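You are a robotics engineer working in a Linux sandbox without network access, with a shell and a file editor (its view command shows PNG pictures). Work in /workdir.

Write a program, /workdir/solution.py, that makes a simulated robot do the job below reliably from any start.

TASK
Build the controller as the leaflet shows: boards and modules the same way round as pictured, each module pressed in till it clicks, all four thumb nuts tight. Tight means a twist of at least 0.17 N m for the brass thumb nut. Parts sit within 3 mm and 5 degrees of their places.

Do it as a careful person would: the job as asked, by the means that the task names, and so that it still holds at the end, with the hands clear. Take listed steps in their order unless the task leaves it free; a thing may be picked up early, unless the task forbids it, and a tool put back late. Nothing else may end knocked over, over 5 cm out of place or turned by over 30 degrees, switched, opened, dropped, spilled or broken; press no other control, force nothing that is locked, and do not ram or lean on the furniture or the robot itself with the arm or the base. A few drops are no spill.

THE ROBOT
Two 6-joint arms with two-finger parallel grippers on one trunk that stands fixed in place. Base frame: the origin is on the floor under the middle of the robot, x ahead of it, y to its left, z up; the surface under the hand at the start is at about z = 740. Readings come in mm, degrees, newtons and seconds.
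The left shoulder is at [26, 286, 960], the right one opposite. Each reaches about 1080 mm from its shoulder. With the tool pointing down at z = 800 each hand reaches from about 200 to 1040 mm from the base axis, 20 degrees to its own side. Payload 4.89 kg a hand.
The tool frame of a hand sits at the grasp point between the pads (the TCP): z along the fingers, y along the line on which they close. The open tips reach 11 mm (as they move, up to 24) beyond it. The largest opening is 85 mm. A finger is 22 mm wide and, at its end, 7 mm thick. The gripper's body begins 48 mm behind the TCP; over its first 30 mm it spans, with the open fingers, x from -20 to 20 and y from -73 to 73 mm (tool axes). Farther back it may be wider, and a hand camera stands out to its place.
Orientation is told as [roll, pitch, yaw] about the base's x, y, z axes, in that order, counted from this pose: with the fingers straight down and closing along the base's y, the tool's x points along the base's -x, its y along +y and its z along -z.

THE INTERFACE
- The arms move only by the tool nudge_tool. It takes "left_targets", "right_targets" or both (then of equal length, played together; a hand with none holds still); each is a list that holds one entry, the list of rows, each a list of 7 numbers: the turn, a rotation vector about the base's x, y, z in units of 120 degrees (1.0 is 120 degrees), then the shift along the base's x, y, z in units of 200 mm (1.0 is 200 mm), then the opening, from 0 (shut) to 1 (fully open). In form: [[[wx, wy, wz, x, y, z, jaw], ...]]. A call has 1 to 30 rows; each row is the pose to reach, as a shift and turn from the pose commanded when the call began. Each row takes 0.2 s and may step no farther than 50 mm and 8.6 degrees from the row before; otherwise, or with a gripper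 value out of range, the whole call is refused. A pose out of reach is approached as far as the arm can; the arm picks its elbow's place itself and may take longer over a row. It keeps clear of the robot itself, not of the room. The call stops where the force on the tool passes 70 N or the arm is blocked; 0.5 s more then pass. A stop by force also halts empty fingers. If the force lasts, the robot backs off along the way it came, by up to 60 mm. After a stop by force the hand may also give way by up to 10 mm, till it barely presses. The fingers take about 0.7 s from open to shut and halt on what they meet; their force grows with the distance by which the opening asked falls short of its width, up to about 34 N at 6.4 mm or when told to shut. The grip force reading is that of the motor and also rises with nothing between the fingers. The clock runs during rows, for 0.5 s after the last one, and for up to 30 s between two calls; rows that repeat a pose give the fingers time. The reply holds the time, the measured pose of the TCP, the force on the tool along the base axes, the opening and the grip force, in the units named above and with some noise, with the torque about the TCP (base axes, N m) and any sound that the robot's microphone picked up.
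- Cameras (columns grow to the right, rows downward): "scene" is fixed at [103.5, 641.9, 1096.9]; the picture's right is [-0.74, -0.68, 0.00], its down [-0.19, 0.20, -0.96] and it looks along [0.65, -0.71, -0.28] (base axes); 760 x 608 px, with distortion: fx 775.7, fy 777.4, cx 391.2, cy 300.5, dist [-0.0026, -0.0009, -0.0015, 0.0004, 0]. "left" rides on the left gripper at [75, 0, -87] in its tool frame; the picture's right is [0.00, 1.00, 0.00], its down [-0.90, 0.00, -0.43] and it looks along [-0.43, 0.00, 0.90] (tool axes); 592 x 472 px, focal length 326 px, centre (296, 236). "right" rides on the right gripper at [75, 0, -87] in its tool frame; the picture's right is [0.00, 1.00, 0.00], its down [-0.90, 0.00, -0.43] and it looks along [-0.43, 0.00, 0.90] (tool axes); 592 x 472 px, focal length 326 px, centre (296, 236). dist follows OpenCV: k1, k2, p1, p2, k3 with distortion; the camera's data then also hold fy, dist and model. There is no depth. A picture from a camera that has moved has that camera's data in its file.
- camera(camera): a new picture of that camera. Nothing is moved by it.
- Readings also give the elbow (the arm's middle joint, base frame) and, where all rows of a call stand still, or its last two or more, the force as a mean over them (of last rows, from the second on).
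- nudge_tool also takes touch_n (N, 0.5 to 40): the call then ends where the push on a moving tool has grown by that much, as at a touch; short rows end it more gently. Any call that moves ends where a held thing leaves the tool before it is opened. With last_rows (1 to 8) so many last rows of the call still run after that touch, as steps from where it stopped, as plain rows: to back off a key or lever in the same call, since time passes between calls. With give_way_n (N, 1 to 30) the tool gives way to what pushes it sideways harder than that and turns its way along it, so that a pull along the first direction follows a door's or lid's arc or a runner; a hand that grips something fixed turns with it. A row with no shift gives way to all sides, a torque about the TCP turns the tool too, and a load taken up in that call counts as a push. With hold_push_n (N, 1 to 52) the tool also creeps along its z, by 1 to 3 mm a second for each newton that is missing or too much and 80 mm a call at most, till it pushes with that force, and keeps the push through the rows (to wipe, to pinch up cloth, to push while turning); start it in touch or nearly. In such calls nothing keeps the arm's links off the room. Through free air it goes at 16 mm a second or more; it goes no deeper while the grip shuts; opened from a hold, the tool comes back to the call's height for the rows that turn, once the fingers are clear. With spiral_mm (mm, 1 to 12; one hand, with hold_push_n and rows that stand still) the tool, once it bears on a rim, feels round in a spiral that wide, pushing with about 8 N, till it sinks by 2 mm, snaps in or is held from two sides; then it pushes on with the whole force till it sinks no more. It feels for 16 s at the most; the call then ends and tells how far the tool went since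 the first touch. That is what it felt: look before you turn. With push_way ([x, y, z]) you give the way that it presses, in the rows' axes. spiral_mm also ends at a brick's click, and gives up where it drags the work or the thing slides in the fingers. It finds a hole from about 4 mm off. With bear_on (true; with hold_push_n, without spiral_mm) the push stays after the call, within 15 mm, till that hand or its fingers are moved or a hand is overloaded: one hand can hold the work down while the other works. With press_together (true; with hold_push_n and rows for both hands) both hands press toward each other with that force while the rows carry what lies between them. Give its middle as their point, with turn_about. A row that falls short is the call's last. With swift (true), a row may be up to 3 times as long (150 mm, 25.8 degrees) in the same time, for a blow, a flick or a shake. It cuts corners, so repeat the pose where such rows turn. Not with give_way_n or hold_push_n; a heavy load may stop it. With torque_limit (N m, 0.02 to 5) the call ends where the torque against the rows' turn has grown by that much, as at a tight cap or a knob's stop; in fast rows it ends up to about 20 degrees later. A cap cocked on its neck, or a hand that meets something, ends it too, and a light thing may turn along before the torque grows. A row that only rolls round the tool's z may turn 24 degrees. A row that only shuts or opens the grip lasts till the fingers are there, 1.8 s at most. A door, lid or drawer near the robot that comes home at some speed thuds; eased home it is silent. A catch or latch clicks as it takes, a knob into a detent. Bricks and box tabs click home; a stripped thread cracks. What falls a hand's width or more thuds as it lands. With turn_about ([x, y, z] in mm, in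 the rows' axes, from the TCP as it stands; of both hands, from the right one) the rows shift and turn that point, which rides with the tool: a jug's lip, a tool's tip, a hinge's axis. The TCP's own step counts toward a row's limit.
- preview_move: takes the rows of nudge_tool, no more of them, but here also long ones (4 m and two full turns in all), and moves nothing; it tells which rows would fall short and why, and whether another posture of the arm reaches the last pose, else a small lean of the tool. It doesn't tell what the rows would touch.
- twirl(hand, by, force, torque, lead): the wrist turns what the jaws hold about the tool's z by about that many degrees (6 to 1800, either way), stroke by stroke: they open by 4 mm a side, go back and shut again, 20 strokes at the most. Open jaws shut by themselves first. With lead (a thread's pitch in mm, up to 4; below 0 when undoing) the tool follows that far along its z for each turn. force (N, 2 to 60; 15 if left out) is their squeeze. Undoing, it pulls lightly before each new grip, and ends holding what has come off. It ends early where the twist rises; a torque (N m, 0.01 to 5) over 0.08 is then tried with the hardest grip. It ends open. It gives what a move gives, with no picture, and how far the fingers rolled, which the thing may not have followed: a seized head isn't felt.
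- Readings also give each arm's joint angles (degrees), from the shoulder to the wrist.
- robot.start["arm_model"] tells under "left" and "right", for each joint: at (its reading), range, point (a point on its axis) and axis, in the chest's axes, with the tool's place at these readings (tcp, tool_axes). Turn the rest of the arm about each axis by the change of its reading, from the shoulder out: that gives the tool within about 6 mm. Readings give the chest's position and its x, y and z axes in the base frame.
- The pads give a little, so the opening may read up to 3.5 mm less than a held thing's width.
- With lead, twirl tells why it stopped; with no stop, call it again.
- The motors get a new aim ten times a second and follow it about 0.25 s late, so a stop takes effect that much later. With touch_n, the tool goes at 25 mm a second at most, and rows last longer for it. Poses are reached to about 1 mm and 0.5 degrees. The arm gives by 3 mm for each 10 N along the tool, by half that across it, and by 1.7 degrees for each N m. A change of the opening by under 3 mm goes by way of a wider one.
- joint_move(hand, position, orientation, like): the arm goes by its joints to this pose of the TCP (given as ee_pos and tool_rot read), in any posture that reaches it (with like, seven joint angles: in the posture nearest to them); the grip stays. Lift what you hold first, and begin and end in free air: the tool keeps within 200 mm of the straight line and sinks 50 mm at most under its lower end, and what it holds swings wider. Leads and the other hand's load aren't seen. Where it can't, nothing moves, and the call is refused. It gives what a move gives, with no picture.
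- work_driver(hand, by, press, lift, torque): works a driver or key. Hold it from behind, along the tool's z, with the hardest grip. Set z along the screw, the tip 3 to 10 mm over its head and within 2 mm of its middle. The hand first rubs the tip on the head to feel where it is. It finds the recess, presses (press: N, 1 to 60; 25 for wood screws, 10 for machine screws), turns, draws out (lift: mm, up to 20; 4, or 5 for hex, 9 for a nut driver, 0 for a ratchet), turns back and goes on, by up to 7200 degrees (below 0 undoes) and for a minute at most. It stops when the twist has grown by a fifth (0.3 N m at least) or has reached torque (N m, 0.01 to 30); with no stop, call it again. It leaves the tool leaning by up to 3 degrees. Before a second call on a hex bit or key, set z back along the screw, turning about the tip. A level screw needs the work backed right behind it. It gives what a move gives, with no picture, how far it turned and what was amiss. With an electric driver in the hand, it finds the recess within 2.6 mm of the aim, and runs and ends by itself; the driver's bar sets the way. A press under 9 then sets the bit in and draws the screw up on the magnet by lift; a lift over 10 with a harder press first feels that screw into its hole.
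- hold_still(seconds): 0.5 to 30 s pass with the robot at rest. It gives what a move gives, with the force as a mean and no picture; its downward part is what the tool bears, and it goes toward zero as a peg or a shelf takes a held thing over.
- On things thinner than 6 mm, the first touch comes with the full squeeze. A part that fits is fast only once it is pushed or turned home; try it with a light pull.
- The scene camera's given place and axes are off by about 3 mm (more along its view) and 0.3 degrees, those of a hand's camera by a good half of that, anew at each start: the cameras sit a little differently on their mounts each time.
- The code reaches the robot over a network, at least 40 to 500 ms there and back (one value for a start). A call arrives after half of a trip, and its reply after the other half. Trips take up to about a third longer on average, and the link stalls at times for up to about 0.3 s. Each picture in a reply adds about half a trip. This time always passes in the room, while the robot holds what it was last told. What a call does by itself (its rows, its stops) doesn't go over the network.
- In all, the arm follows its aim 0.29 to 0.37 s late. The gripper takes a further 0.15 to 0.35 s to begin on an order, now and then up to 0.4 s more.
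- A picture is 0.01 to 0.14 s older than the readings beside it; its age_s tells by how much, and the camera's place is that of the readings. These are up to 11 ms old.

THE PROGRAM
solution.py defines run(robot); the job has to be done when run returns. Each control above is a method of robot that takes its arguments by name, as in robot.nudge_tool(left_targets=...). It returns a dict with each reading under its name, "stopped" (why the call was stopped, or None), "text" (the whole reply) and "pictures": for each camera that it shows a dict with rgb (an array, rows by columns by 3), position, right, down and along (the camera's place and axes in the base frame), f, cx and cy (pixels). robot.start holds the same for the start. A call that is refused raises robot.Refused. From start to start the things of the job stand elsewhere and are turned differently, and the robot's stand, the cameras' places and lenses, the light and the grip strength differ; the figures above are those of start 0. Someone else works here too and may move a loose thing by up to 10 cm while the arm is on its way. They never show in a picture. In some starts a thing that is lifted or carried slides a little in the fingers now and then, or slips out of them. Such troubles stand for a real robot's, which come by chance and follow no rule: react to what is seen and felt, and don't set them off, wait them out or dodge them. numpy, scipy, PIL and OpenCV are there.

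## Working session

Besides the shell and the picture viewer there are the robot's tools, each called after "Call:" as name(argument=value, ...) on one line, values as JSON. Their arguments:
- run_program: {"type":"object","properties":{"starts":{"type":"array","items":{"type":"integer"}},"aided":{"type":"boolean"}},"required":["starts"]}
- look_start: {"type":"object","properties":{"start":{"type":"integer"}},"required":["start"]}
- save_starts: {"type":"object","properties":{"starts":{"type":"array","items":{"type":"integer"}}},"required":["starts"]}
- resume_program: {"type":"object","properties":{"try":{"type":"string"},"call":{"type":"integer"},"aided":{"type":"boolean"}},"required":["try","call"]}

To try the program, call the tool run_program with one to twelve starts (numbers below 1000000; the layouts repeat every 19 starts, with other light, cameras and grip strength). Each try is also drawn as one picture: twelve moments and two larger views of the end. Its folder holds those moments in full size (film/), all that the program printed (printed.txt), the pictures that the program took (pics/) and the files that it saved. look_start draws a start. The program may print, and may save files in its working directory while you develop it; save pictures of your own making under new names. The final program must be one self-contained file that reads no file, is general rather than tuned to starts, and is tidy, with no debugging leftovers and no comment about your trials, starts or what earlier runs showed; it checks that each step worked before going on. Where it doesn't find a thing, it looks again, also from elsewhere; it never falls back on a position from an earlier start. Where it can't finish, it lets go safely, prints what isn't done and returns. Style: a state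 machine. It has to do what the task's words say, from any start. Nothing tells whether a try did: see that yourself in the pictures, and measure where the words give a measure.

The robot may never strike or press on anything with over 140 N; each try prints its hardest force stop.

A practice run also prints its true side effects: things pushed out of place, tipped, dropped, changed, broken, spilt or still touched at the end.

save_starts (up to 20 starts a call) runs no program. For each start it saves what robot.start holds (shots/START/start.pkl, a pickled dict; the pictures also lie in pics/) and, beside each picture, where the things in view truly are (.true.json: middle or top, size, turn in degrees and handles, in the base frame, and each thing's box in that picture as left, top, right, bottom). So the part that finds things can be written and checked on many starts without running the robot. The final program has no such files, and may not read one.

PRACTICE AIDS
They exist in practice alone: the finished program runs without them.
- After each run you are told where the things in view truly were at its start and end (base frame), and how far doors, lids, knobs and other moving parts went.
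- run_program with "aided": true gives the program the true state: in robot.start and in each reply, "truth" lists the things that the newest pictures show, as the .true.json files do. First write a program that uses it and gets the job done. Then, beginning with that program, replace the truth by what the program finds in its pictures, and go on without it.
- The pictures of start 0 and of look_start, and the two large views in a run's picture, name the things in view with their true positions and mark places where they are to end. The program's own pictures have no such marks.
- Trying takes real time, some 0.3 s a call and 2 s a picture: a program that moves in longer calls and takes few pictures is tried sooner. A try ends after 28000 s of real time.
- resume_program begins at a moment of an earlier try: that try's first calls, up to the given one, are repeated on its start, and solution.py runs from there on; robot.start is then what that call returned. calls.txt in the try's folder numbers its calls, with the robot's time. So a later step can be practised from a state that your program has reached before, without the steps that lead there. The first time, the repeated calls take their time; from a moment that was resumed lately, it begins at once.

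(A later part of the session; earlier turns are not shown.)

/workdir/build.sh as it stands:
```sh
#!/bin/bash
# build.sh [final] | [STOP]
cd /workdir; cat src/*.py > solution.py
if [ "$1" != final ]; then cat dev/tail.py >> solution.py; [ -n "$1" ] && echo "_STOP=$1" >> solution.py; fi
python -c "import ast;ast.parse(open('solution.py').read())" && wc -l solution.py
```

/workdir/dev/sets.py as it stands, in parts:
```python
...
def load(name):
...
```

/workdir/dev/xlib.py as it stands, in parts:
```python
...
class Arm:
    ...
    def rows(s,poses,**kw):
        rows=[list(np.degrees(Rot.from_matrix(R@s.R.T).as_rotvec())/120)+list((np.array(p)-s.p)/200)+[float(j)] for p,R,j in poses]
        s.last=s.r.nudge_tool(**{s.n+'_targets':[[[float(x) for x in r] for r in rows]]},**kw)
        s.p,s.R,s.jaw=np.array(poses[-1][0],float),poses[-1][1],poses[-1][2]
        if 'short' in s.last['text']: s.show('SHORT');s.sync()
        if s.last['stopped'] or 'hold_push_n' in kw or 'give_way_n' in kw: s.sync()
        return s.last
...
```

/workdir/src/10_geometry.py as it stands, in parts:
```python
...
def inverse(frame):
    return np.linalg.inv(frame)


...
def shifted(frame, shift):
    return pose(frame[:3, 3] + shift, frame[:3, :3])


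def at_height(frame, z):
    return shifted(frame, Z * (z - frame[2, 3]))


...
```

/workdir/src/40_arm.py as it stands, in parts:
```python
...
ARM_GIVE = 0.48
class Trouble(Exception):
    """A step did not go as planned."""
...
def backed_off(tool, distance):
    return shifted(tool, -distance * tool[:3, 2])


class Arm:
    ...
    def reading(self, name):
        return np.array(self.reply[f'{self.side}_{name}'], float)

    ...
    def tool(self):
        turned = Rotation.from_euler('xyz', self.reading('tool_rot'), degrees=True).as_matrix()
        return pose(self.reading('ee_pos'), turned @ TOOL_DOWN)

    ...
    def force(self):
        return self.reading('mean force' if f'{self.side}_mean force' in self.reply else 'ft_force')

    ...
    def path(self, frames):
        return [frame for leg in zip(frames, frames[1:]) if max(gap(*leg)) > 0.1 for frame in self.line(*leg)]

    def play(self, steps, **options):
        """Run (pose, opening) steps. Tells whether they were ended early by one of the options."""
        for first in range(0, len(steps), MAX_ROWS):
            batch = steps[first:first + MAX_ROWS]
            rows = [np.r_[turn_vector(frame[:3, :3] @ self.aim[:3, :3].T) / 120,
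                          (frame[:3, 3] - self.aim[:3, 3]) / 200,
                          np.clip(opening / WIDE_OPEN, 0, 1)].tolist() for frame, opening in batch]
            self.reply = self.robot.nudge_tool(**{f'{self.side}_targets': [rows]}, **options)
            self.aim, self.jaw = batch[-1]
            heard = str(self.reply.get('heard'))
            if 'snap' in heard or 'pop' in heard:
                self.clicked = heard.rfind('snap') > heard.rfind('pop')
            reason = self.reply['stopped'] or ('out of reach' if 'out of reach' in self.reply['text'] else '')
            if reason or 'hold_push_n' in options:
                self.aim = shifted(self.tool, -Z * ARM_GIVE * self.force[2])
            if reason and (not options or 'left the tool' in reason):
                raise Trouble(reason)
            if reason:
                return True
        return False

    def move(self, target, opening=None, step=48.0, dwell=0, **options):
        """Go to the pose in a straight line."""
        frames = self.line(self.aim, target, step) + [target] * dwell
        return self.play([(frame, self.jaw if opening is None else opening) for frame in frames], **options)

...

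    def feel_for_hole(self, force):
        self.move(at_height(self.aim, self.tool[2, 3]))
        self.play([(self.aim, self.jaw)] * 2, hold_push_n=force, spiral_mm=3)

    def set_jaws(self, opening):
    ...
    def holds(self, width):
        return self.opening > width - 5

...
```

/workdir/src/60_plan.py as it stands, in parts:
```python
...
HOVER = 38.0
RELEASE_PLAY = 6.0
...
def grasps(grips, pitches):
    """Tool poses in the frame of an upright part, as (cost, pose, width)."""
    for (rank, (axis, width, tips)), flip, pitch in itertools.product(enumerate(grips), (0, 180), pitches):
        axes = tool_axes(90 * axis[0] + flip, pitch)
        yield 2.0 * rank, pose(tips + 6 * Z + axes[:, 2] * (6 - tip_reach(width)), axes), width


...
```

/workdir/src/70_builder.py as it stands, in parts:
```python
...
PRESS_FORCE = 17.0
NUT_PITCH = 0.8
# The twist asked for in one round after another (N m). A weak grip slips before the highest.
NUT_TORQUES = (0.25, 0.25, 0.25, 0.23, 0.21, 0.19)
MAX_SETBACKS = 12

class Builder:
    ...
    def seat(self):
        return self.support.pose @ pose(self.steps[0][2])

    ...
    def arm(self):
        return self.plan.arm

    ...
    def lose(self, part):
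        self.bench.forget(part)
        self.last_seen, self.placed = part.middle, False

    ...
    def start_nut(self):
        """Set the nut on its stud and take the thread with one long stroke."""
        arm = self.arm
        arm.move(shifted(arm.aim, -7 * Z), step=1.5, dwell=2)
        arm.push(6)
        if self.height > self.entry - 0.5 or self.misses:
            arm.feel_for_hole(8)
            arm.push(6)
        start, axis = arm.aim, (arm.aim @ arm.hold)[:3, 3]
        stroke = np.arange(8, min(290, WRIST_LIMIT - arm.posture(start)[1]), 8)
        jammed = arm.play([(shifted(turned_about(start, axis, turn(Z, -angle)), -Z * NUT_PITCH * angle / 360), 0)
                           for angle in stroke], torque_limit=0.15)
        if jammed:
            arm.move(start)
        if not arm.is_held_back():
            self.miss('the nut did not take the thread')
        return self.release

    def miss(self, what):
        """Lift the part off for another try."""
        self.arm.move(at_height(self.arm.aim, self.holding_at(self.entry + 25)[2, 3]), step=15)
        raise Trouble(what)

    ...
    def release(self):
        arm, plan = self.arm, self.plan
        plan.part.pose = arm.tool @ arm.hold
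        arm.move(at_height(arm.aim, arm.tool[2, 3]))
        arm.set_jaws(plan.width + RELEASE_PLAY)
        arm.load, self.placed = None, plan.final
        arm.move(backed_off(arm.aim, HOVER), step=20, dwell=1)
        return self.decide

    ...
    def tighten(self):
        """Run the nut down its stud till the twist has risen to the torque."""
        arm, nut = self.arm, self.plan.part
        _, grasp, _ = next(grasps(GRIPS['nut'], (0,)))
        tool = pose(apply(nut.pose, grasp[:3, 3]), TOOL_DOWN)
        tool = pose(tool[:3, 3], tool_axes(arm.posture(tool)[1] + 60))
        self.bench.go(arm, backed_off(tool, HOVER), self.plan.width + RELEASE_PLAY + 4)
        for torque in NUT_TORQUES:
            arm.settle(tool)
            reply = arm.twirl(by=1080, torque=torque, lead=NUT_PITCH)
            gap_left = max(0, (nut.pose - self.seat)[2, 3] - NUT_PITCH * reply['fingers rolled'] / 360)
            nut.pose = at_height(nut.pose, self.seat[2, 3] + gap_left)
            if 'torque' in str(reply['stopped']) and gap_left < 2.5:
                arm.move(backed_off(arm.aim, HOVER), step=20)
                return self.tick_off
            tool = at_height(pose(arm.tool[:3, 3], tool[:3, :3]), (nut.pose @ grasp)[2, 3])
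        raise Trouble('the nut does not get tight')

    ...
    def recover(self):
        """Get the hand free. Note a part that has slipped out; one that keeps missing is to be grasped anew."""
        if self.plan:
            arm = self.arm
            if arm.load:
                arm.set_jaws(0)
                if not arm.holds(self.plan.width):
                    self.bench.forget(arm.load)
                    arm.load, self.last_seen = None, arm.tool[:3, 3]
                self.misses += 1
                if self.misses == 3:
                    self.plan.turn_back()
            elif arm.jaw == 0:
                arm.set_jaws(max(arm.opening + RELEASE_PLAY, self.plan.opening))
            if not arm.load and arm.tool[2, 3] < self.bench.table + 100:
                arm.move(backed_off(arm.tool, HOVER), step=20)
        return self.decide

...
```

```bash
cd /workdir && for s in 1007 1012 1019; do echo == $s; awk '{d=$2-p;p=$2; if($4=="twirl") printf "%s:%.0f ", $1, d}' runs/018_start$s/calls.txt; echo; done; grep -n twirl runs/018_start1007/calls.txt | head -8; ls runs/018_start1007/pics | tail -40 | grep png | tr '\n' ' '
```

```text
== 1007
368:66 374:61 413:65 419:62 461:2 467:2 473:2 479:2 485:2 491:2 501:60 503:32 509:2 515:2 521:2 527:2 535:50 541:13 543:13 545:12 547:13 553:13 562:12 568:12 574:13 580:2 586:2 592:2 602:12 608:3 614:2 620:2 626:2 632:2 641:12 647:13 653:3 659:2 665:2 671:2 680:2 686:2 692:2 698:2 704:2 710:2 719:12 725:13 731:12 737:19 743:3 749:2 758:2 764:2 770:2 776:2 782:2 788:2 796:13 802:2 808:2 814:2 820:2 826:2 835:14 841:12 847:13 853:12 859:13 861:13 870:13 872:13 878:13 884:13 890:12 896:13 905:13 911:13 917:13 923:3 929:2 935:2 
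== 1012
402:64 408:60 414:13 419:13 422:13 428:12 437:12 439:12 441:13 443:13 449:12 454:13 463:12 469:13 475:13 481:12 483:12 489:11 496:12 499:12 501:12 507:12 513:12 519:12 528:12 534:12 536:12 539:12 542:13 548:13 554:12 556:13 561:12 567:13 573:12 575:12 584:12 587:12 593:12 599:13 604:12 606:12 615:12 621:13 627:13 633:13 639:12 645:12 654:12 660:13 666:13 668:13 674:13 680:12 689:13 695:13 701:13 707:13 713:13 718:12 727:12 733:13 773:64 779:60 818:62 820:59 859:63 865:60 
== 1019
365:65 371:74 377:13 417:68 423:65 429:38 467:67 473:76 479:15 518:66 524:73 530:14 
368:368 718.8 s twirl
374:374 791.0 s twirl
413:413 928.5 s twirl
419:419 1001.0 s twirl
461:461 1082.7 s twirl
467:467 1091.6 s twirl
473:473 1100.5 s twirl
479:479 1109.3 s twirl
472_right.png 474_right.png 484_right.png 486_right.png 503_right.png 505_right.png 544_right.png 546_right.png 582_right.png 611_right.png 650_right.png 652_right.png 692_right.png 732_right.png 771_right.png 811_right.png 850_right.png 890_right.png 926_right.png 962_right.png 
```

```bash
cd /workdir && sed -n 436,463p runs/018_start1007/calls.txt | tr '\n' ';'; python - <<'E'
import cv2,json,numpy as np,glob
d='runs/018_start1007/pics/'
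ims=[]
for n in (484,486,503,544,582,650):
    im=cv2.imread(f'{d}{n}_right.png');j=json.load(open(f'{d}{n}_right.json'));print(n,j['position'],j.get('time'))
    ims.append(im)
cv2.imwrite('v/a.png',np.vstack([np.hstack(ims[:3]),np.hstack(ims[3:])]))
E
```

```text
436 1029.4 s camera;437 1031.2 s nudge_tool;438 1032.5 s nudge_tool;439 1033.8 s nudge_tool;440 1035.1 s nudge_tool;441 1036.4 s nudge_tool;442 1038.8 s nudge_tool;443 1039.8 s nudge_tool;444 1045.5 s nudge_tool;445 1052.5 s nudge_tool;446 1054.5 s nudge_tool;447 1057.1 s nudge_tool;448 1058.6 s nudge_tool;449 1059.7 s nudge_tool;450 1062.1 s nudge_tool;451 1063.6 s nudge_tool;452 1063.8 s camera;453 1066.6 s nudge_tool;454 1066.9 s camera;455 1074.2 s nudge_tool;456 1075.5 s nudge_tool;457 1076.8 s nudge_tool;458 1078.0 s nudge_tool;459 1079.3 s nudge_tool;460 1080.6 s nudge_tool;461 1082.7 s twirl;462 1084.0 s nudge_tool;463 1085.3 s nudge_tool;484 [696.1, -23.1, 1006.2] None
486 [690.9, -67.1, 951.2] None
503 [681.5, 19.5, 971.0] None
544 [606.4, -110.3, 933.6] None
582 [609.8, -109.9, 930.8] None
650 [608.1, -109.6, 929.6] None
```

View /workdir/v/a.png

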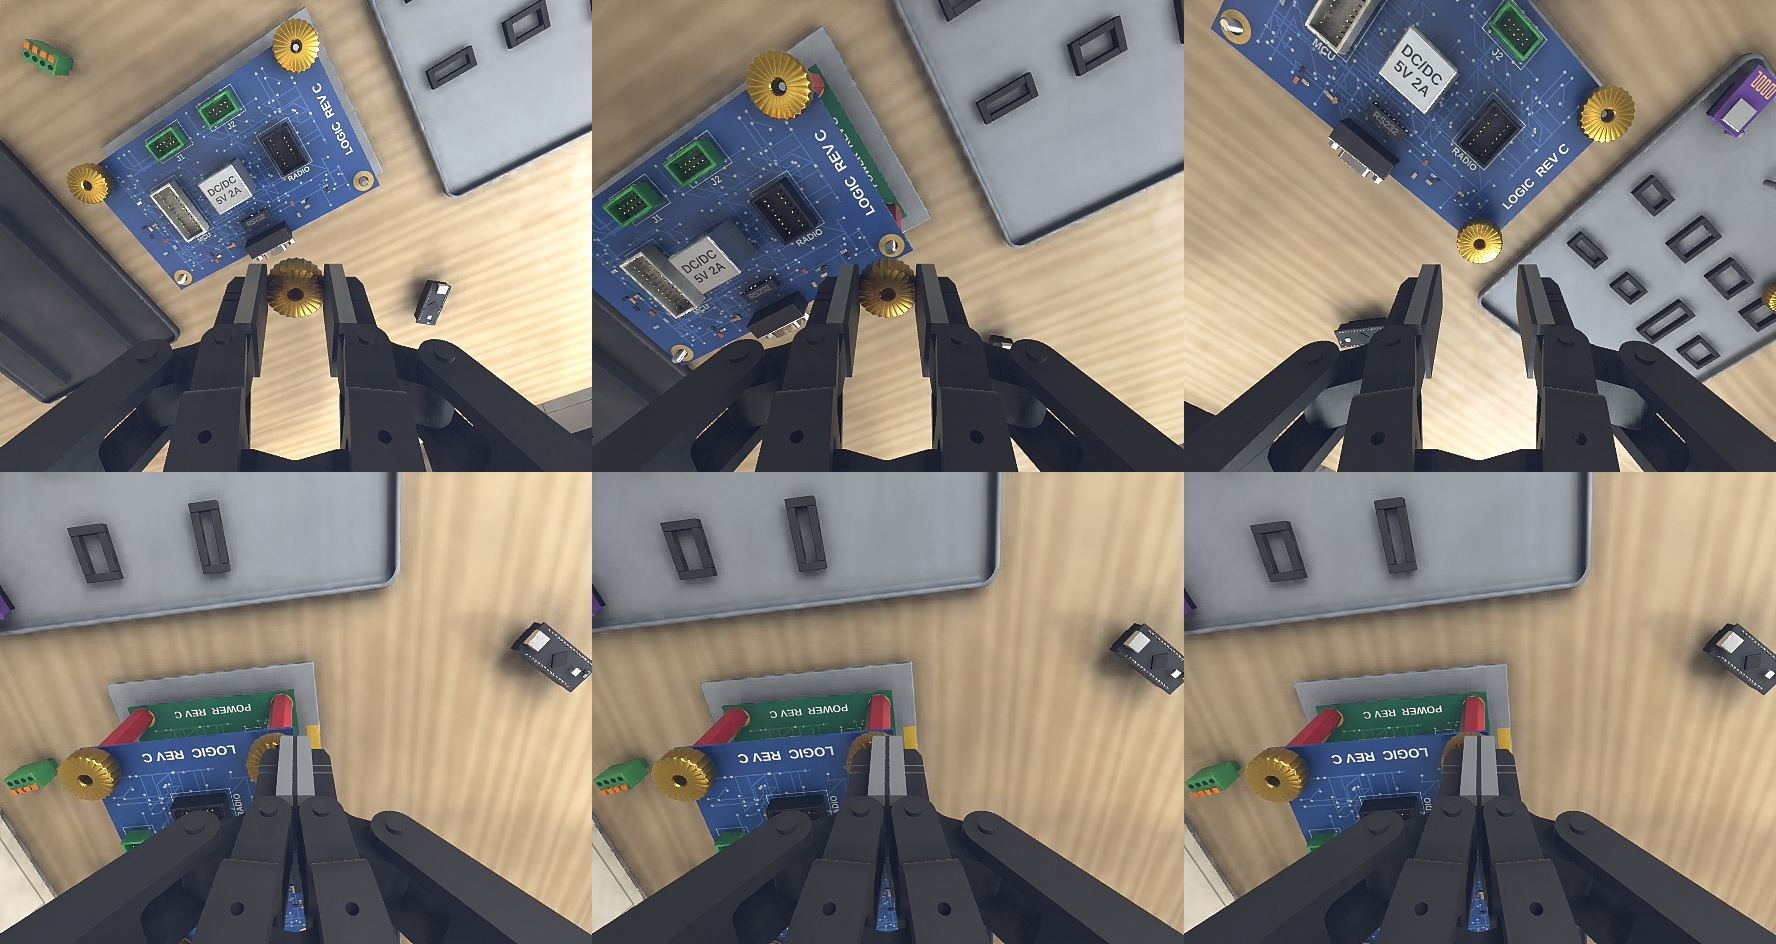

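```bash
cd /workdir && export OMP_NUM_THREADS=1 && cat > /tmp/t.py <<'E'
import pickle,glob,numpy as np,collections
msgs=collections.Counter();rows=collections.defaultdict(list)
for d in sorted(glob.glob('runs/01[356]_*')):
    C=pickle.load(open(d+'/rec.pkl','rb'))['calls']
    for i,(n,name,k,r) in enumerate(C):
        if name=='camera' or 'refused' in r: continue
        side=k.get('hand') or ('left' if 'left_targets' in k else 'right')
        kind='twirl' if name=='twirl' else 'spiral' if 'spiral_mm' in k else str(r['stopped']).split('): ')[-1][:30] if r['stopped'] else None
        if not kind: continue
        msgs[str(r['stopped']).split('): ')[-1]]+=1
        s=0
        for m,nm,k2,r2 in C[i+1:i+25]:
            if nm=='camera': 
                rows[kind].append((r[side+'_ft_force'][2],(r.get(side+'_mean force') or [0,0,np.nan])[2],last-s-r[side+'_ee_pos'][2]));break
            if nm!='nudge_tool' or r2.get('stopped') or 'spiral_mm' in k2 or side+'_targets' not in k2: break
            s+=k2[side+'_targets'][0][-1][5]*200;last=r2[side+'_ee_pos'][2]
for m,c in msgs.items(): print(c,m)
for k,v in rows.items():
    v=np.array(sorted(v));print(k,len(v));print(' '.join(f'({a:.1f},{c:.1f})' for a,b,c in v[::max(1,len(v)//45)]))
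E
python /tmp/t.py
```

```text
21 it sank and bears again, or is held from two sides; the commanded pose is now the measured one
114 None
87 the twist at the wrist rose to the torque asked for
54 the force on the tool changed by as much as was asked; the commanded pose now lies on the row's line, as far along as the tool got
8 the held thing left the tool; the commanded pose is now the measured one
spiral 24
(-1.5,1.7) (-0.4,1.9) (-0.2,0.1) (-0.1,-1.0) (-0.1,-0.1) (0.1,0.0) (0.4,-1.7) (0.4,1.0) (0.7,-0.6) (0.7,0.7) (0.8,-1.3) (0.9,-0.6) (1.0,-1.3) (1.2,-0.6) (1.3,0.5) (1.6,1.3) (1.7,-0.2) (2.1,-0.8) (2.7,-0.1) (2.9,0.4) (7.3,-4.2) (7.5,-4.4) (7.9,-3.1) (8.6,-4.8)
twirl 79
(-1.1,-0.3) (-1.0,1.5) (-0.8,0.4) (-0.7,0.1) (-0.6,-0.6) (-0.6,0.6) (-0.6,-0.4) (-0.5,0.7) (-0.5,-1.4) (-0.5,0.7) (-0.5,0.0) (-0.4,0.9) (-0.4,-0.6) (-0.4,0.4) (-0.4,1.2) (-0.3,0.6) (-0.3,-0.9) (-0.3,-0.2) (-0.3,-0.6) (-0.2,0.8) (-0.2,0.3) (-0.2,1.1) (-0.1,-0.9) (-0.1,-0.2) (-0.1,-0.2) (-0.1,-0.1) (-0.1,1.6) (0.0,0.6) (0.0,-0.1) (0.0,0.3) (0.0,-0.1) (0.0,0.7) (0.0,0.2) (0.1,0.3) (0.1,-1.5) (0.1,-0.1) (0.1,0.7) (0.1,0.4) (0.2,-0.2) (0.2,0.5) (0.2,-0.6) (0.2,-0.3) (0.2,-0.9) (0.2,-0.0) (0.3,0.2) (0.3,-0.7) (0.3,-0.1) (0.3,-0.3) (0.3,0.0) (0.3,2.3) (0.4,-0.9) (0.4,1.4) (0.4,-1.2) (0.5,0.0) (0.5,-0.9) (0.5,-2.5) (0.5,-1.4) (0.5,0.0) (0.5,-0.9) (0.5,-0.5) (0.5,0.2) (0.5,-2.7) (0.6,-0.3) (0.6,0.3) (0.6,-0.3) (0.6,1.5) (0.6,-1.5) (0.7,-0.1) (0.7,-0.9) (0.8,1.3) (0.8,-1.7) (0.9,-0.0) (0.9,-0.3) (0.9,-0.1) (0.9,0.8) (1.0,-0.9) (1.0,-1.7) (1.1,0.3) (1.1,-0.5)
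the force on the tool changed  47
(-1.6,0.4) (-1.1,0.9) (-0.7,-0.4) (-0.6,-0.4) (-0.5,-0.6) (-0.5,-0.4) (-0.5,0.5) (-0.4,0.1) (-0.3,-0.4) (-0.2,-0.7) (-0.2,0.8) (-0.2,1.0) (-0.1,-0.7) (-0.1,0.1) (0.0,-0.8) (0.0,0.0) (0.2,-0.6) (0.3,-0.5) (0.3,0.0) (0.3,0.3) (0.3,0.4) (0.4,-0.8) (0.4,-0.5) (0.4,-0.1) (0.4,0.5) (0.5,-0.5) (0.5,-0.3) (0.6,-1.5) (0.6,-0.9) (0.6,-0.6) (0.7,-0.8) (0.7,-0.6) (0.7,-0.2) (0.7,0.0) (0.7,0.5) (0.7,0.6) (0.8,0.7) (0.9,0.1) (0.9,0.2) (1.0,-0.2) (1.0,-0.2) (1.0,0.2) (1.0,0.3) (1.1,-0.3) (1.1,0.1) (1.5,-0.9) (2.0,-0.3)
the held thing left the tool;  7
(-2.5,2.2) (-1.8,-0.7) (-1.0,2.5) (-0.7,0.5) (-0.4,1.0) (-0.2,1.0) (0.5,-2.0)
```

```bash
cd /workdir && cat > dev/fin.py <<'E'
import sys,glob,json,numpy as np
def looks(name):
    d=f'/workdir/runs/{name}';L=[l.split() for l in open(d+'/calls.txt')]
    cams=[int(l[0]) for l in L if l[3]=='camera'];F=sorted([f for f in glob.glob(d+'/pics/*.png') if int(f.split('/')[-1].split('_')[0])>0],key=lambda f:int(f.split('/')[-1].split('_')[0]))
    return L,dict(zip(cams,F[-len(cams):]))
if __name__=='__main__':
    L,P=looks(sys.argv[1]);p=0;out=[]
    for l in L:
        n,t=int(l[0]),float(l[1])
        if int(sys.argv[2])<=n<=int(sys.argv[3]):
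            if n in P:
                j=json.load(open(P[n][:-3]+'json'));R=np.c_[j['right'],j['down'],j['along']]@np.array([[0,1,0],[-.903,0,-.43],[-.43,0,.903]])
                out.append(f"\n#{n} CAM {P[n].split('/')[-1]} tool {(j['position']-R@[75,0,-87]).round(1)}\n")
            else: out.append(f"{n}{'T' if l[3]=='twirl' else ''}:{t-p:.1f}")
        p=t
    print(' '.join(out))
E
python -m dev.fin 018_start1012 362 416; python -m dev.fin 018_start1007 378 463;  python -m dev.fin 018_start1012 735 775
```

```text
362:1.5 363:1.2 364:2.1 
#365 CAM 408_left.png tool [778.7  39.7 961. ]
 366:4.7 
#367 CAM 410_left.png tool [656.8 -24.5 827.8]
 368:2.1 
#369 CAM 412_left.png tool [563.7 -29.8 808.8]
 370:2.4 371:1.1 372:1.0 373:1.1 374:1.1 375:2.0 376:1.4 377:1.1 378:4.4 
#379 CAM 423_left.png tool [777.   91.5 918.9]
 380:1.8 
#381 CAM 425_left.png tool [806.6 112.5 865.6]
 382:1.3 383:1.0 384:1.1 385:1.0 386:1.1 387:2.0 388:0.9 389:7.3 390:6.6 391:1.9 392:2.2 393:1.3 394:0.8 395:2.1 396:1.3 
#397 CAM 442_left.png tool [804.4 114.4 880.3]
 398:6.5 399:1.0 400:1.1 401:1.0 402T:63.9 403:5.3 404:1.0 405:1.1 406:1.0 407:1.1 408T:59.8 409:2.2 410:1.0 411:1.1 412:1.0 413:1.1 414T:12.6 415:1.2 416:1.0
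378:2.6 
#379 CAM 426_right.png tool [ 727.3 -356.4  808.8]
 380:2.6 381:1.3 382:1.3 383:1.2 384:1.3 385:2.3 386:1.5 387:1.3 388:5.0 
#389 CAM 436_right.png tool [674.7  13.4 920.5]
 390:2.0 
#391 CAM 438_right.png tool [712.  -31.6 865.3]
 392:1.7 393:1.3 394:1.3 395:1.3 396:1.3 397:2.4 398:1.7 399:6.9 400:2.1 401:2.4 402:1.5 403:1.2 404:1.5 405:1.5 
#406 CAM 454_right.png tool [710.7 -29.3 876.3]
 407:7.2 408:1.3 409:1.3 410:1.3 411:1.3 412:1.3 413T:64.8 414:5.5 415:1.3 416:1.3 417:1.3 418:1.3 419T:61.8 420:1.3 421:4.4 
#422 CAM 472_right.png tool [ 632.7 -301.7  826.6]
 423:2.4 
#424 CAM 474_right.png tool [ 552.6 -352.3  809.6]
 425:2.4 426:1.3 427:1.3 428:1.3 429:1.4 430:2.3 431:1.7 432:1.3 433:4.3 
#434 CAM 484_right.png tool [631.2  14.3 919.1]
 435:2.0 
#436 CAM 486_right.png tool [626.1 -29.8 864. ]
 437:1.8 438:1.3 439:1.3 440:1.3 441:1.3 442:2.4 443:1.0 444:5.7 445:7.0 446:2.0 447:2.6 448:1.5 449:1.1 450:2.4 451:1.5 
#452 CAM 503_right.png tool [625.5 -30.6 884.1]
 453:2.8 
#454 CAM 505_right.png tool [548.2 -98.8 935.7]
 455:7.3 456:1.3 457:1.3 458:1.2 459:1.3 460:1.3 461T:2.1 462:1.3 463:1.3
735:5.2 736:3.1 
#737 CAM 800_right.png tool [ 652.2 -318.7  829.1]
 738:2.3 
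#739 CAM 802_right.png tool [ 555.  -315.5  810.3]
 740:2.3 741:1.0 742:1.1 743:1.0 744:1.1 745:2.0 746:1.5 747:1.0 748:5.3 
#749 CAM 812_right.png tool [773.4  18.7 919.8]
 750:1.8 
#751 CAM 814_right.png tool [813.9 -21.8 866.3]
 752:1.4 753:1.0 754:1.1 755:1.0 756:1.1 757:2.0 758:1.3 759:6.7 760:1.8 761:2.2 762:1.3 763:0.8 764:1.3 765:1.2 
#766 CAM 830_right.png tool [813.1 -20.1 875.3]
 767:6.6 768:1.1 769:1.0 770:1.1 771:1.0 772:1.1 773T:63.8 774:5.3 775:1.0
```

```bash
cd /workdir && export OMP_NUM_THREADS=1 && sed -i "s/f'({a:.1f},{c:.1f})'/f'({a:.1f},mean {b:.1f},{c:.1f})'/" /tmp/t.py && python /tmp/t.py | grep -A1 '^spiral'; grep -h -B2 -A4 SPIRAL runs/016_*/trace.txt | grep -E 'start_nut|SPIRAL|pull|slide_on|press_in' | cut -c1-200
```

```text
spiral 24
(-1.5,mean 7.3,1.7) (-0.4,mean 7.2,1.9) (-0.2,mean 7.5,0.1) (-0.1,mean 1.2,-1.0) (-0.1,mean 7.5,-0.1) (0.1,mean 4.1,0.0) (0.4,mean 3.0,-1.7) (0.4,mean 7.4,1.0) (0.7,mean 4.5,-0.6) (0.7,mean 7.5,0.7) (0.8,mean 3.9,-1.3) (0.9,mean 4.7,-0.6) (1.0,mean 5.8,-1.3) (1.2,mean 4.1,-0.6) (1.3,mean 7.6,0.5) (1.6,mean 4.7,1.3) (1.7,mean 7.6,-0.2) (2.1,mean 7.4,-0.8) (2.7,mean 1.2,-0.1) (2.9,mean 7.9,0.4) (7.3,mean 6.2,-4.2) (7.5,mean 5.7,-4.4) (7.9,mean 7.0,-3.1) (8.6,mean 7.0,-4.8)
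  start_nut #442 t=1064 cpu 0.1 height 5.4 F [-0.9 -2.1 -5.6]
      #445 SPIRAL stop=it sank and bears again, or is held from two sides; the comm heard=None F=[-0.7, -1.0, -0.2] w=23.6 at=[623.0, -32.4, 837.1] 
      pull True [1.27, 2.06, -8.46] [836.6, 839.2, 838.5]
  slide_on #294 t=439 cpu 0.0 height -0.2 F [-0.67 -1.04  4.65]
      #297 SPIRAL stop=it sank and bears again, or is held from two sides; the comm heard=None F=[-0.6, -0.9, 0.9] w=11.9 at=[714.9, 120.6, 808.7] 
  start_nut #359 t=569 cpu 0.1 height -2.2 F [ 1.1  4.4 -0.4]
      #363 SPIRAL stop=None heard=None F=[1.8, -1.2, 7.9] w=23.4 at=[654.5, 64.2, 831.3] 
      pull True [2.92, 3.52, -3.45] [830.4, 830.4, 830.4]
  start_nut #419 t=908 cpu 0.1 height 5.9 F [ 1.4 -0.9 -4.6]
      #422 SPIRAL stop=it sank and bears again, or is held from two sides; the comm heard=None F=[3.7, 0.7, -1.5] w=23.0 at=[660.3, -79.4, 836.5] 
      pull True [0.22, -0.18, -6.61] [835.9, 840.2, 839.5]
  start_nut #369 t=637 cpu 0.1 height 5.2 F [ 0.7 -0.1 -5.1]
      #372 SPIRAL stop=it sank and bears again, or is held from two sides; the comm heard=None F=[-0.1, -0.5, 1.7] w=23.4 at=[616.7, 44.6, 836.4] 
      pull True [-1.34, 0.64, -7.97] [835.9, 838.8, 838.1]
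  start_nut #414 t=857 cpu 0.1 height 5.1 F [-1.8 -1.8 -5.8]
      #417 SPIRAL stop=it sank and bears again, or is held from two sides; the comm heard=None F=[0.2, -1.1, -0.4] w=23.1 at=[472.1, 36.1, 837.5] 
      pull True [1.05, 0.81, -8.04] [836.9, 840.1, 838.6]
  slide_on #78 t=146 cpu 0.0 height 0.6 F [-0.09  0.04  1.17]
      #81 SPIRAL stop=it sank and bears again, or is held from two sides; the comm heard=None F=[-1.6, -0.6, 2.7] w=34.0 at=[770.7, 29.5, 796.5] 
  slide_on #220 t=372 cpu 0.0 height -0.8 F [ 0.21 -1.8   4.55]
      #223 SPIRAL stop=it sank and bears again, or is held from two sides; the comm heard=None F=[-1.1, -0.6, 0.7] w=12.2 at=[815.6, 96.5, 809.6] 
  start_nut #357 t=601 cpu 0.1 height 4.1 F [-2.3 -4.9  0.6]
      #360 SPIRAL stop=None heard=None F=[-3.0, -5.9, 8.6] w=23.5 at=[814.3, 106.3, 835.7] 
      pull True [-2.17, -3.54, -4.26] [834.6, 834.6, 834.6]
```

```bash
cd /workdir && cat > /tmp/e.py <<'E'
import sys;sys.path.insert(0,'/workdir')
from dev.ed import *
sub('40',"self.aim = shifted(self.tool, -Z * ARM_GIVE * self.force[2])","self.aim = shifted(self.tool, -Z * ARM_GIVE * self.reading('ft_force')[2])")
sub('40',"""    def feel_for_hole(self, force):
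        self.move(at_height(self.aim, self.tool[2, 3]))
        self.play([(self.aim, self.jaw)] * 2, hold_push_n=force, spiral_mm=3)
""",'''    def ease_off(self, dwell=0):
        """Stop pressing or pulling."""
        self.move(at_height(self.aim, self.tool[2, 3]), dwell=dwell)

    def feel_for_hole(self, force):
        self.ease_off()
        self.play([(self.aim, self.jaw)] * 2, hold_push_n=force, spiral_mm=3)
        self.ease_off(dwell=2)
''')
sub('70',"        arm.move(at_height(arm.aim, arm.tool[2, 3]))\n","        arm.ease_off()\n")
sub('70',"""            self.miss('the nut did not take the thread')
""","""            self.miss('the nut did not take the thread')
        arm.hold = inverse(arm.tool) @ at_height(arm.tool @ arm.hold, self.seat[2, 3] + self.entry - NUT_PITCH)
""")
sub('70',"""            gap_left = max(0, (nut.pose""","""            if not arm.holds(width):
                self.lose(nut)
                raise Trouble('the fingers did not shut on the nut')
            gap_left = max(0, (nut.pose""")
sub('70',"_, grasp, _ = next(grasps(","_, grasp, width = next(grasps(")
sub('70',"backed_off(tool, HOVER), self.plan.width + RELEASE_PLAY + 4)","backed_off(tool, HOVER), width + RELEASE_PLAY + 4)")
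sub('70',"            elif arm.jaw == 0:\n","            elif arm.jaw < 2:\n")
sub('70',"self.bench.table + 100:","self.bench.table + 120:")
E
python /tmp/e.py; sed -n '/def tighten/,/def tick_off/p;/def recover/,/def finish/p' src/70_builder.py; grep -h -A12 '  start_nut' runs/016_*/trace.txt | grep -E '  start_nut|twirl' | sed -E 's/.*start_nut.*height ([-0-9.]+).*/\nh \1/; s/.*twirl stop=(...).* ([0-9.]+)$/\1 \2/' | tr '\n' ' ' | cut -c1-1500
```

```text
    def tighten(self):
        """Run the nut down its stud till the twist has risen to the torque."""
        arm, nut = self.arm, self.plan.part
        _, grasp, width = next(grasps(GRIPS['nut'], (0,)))
        tool = pose(apply(nut.pose, grasp[:3, 3]), TOOL_DOWN)
        tool = pose(tool[:3, 3], tool_axes(arm.posture(tool)[1] + 60))
        self.bench.go(arm, backed_off(tool, HOVER), width + RELEASE_PLAY + 4)
        for torque in NUT_TORQUES:
            arm.settle(tool)
            reply = arm.twirl(by=1080, torque=torque, lead=NUT_PITCH)
            if not arm.holds(width):
                self.lose(nut)
                raise Trouble('the fingers did not shut on the nut')
            gap_left = max(0, (nut.pose - self.seat)[2, 3] - NUT_PITCH * reply['fingers rolled'] / 360)
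            nut.pose = at_height(nut.pose, self.seat[2, 3] + gap_left)
            if 'torque' in str(reply['stopped']) and gap_left < 2.5:
                arm.move(backed_off(arm.aim, HOVER), step=20)
                return self.tick_off
            tool = at_height(pose(arm.tool[:3, 3], tool[:3, :3]), (nut.pose @ grasp)[2, 3])
        raise Trouble('the nut does not get tight')

    def tick_off(self):
    def recover(self):
        """Get the hand free. Note a part that has slipped out; one that keeps missing is to be grasped anew."""
        if self.plan:
            arm = self.arm
            if arm.load:
                arm.set_jaws(0)
                if not arm.holds(self.plan.width):
                    self.bench.forget(arm.load)
                    arm.load, self.last_seen = None, arm.tool[:3, 3]
                self.misses += 1
                if self.misses == 3:
                    self.plan.turn_back()
            elif arm.jaw < 2:
                arm.set_jaws(max(arm.opening + RELEASE_PLAY, self.plan.opening))
            if not arm.load and arm.tool[2, 3] < self.bench.table + 120:
                arm.move(backed_off(arm.tool, HOVER), step=20)
        return self.decide

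    def finish(self):
 h 3.2 Non 1080.0 the 824.0  h 3.3 Non 1080.0 the 824.0  h 3.1 Non 1080.0 the 824.0  h 2.9 Non 1080.0 the 824.0  h 3.1 Non 1080.0 Non 876.0 Non 507.0 the 417.0  h 2.5 Non 1080.0 Non 876.0 the 460.0  h 2.4 Non 1080.0 Non 876.0 the 48.0  h 3.1 Non 1080.0 Non 876.0 the 217.0  h 3.2 Non 1080.0 the 821.0  h 3.1 Non 1080.0 the 821.0  h 5.4 Non 1080.0 the 822.0  h 3.0 Non 1080.0 the 822.0  h 3.0 Non 1080.0 the 821.0  h 3.1 Non 1080.0 the 821.0  h 3.0 Non 1080.0 the 795.0  h 3.1 Non 1080.0 the 821.0  h 3.1 Non 1080.0 the 822.0  h 3.4 Non 1080.0 the 822.0  h 3.3 Non 1080.0 the 822.0  h 3.1 Non 1080.0 the 822.0  h -2.2 Non 1080.0 Non 924.0 Non 751.0 the 39.0  h 5.9 Non 1080.0 Non 876.0 the 40.0  h 2.9 Non 1080.0 the 840.0  h 2.6 Non 1080.0 the 841.0  h 5.2 Non 1080.0 the 822.0  h 5.1 Non 1080.0 the 822.0  h -1.7 Non 1080.0 the 822.0  h 3.0 Non 1080.0 the 827.0  h 3.3 Non 1080.0 the 822.0  h 2.8 Non 1080.0 the 797.0  h 2.9 Non 1080.0 the 827.0  h 3.4 Non 1080.0 the 822.0  h 2.8 Non 1080.0 the 826.0  h 3.4 Non 1080.0 the 826.0  h 2.9 Non 1080.0 the 821.0  h 3.3 Non 1080.0 the 822.0  h 4.1 Non 1080.0 the 825.0  h 3.1 Non 1080.0 the 825.0  h 3.1 Non 1080.0 the 825.0  h 3.4 Non 1080.0 the 831.0 
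```

```bash
cd /workdir && cat > /tmp/e.py <<'E'
import sys;sys.path.insert(0,'/workdir')
from dev.ed import *
sub('70',"self.seat[2, 3] + self.entry - NUT_PITCH)","self.seat[2, 3] + NUT_RUN)")
sub('70',"NUT_PITCH = 0.8\n","NUT_PITCH = 0.8\n# How far a nut that has just taken the thread is above its seat.\nNUT_RUN = 3.7\n")
E
python /tmp/e.py; ./build.sh
```

```text
1867 solution.py
```

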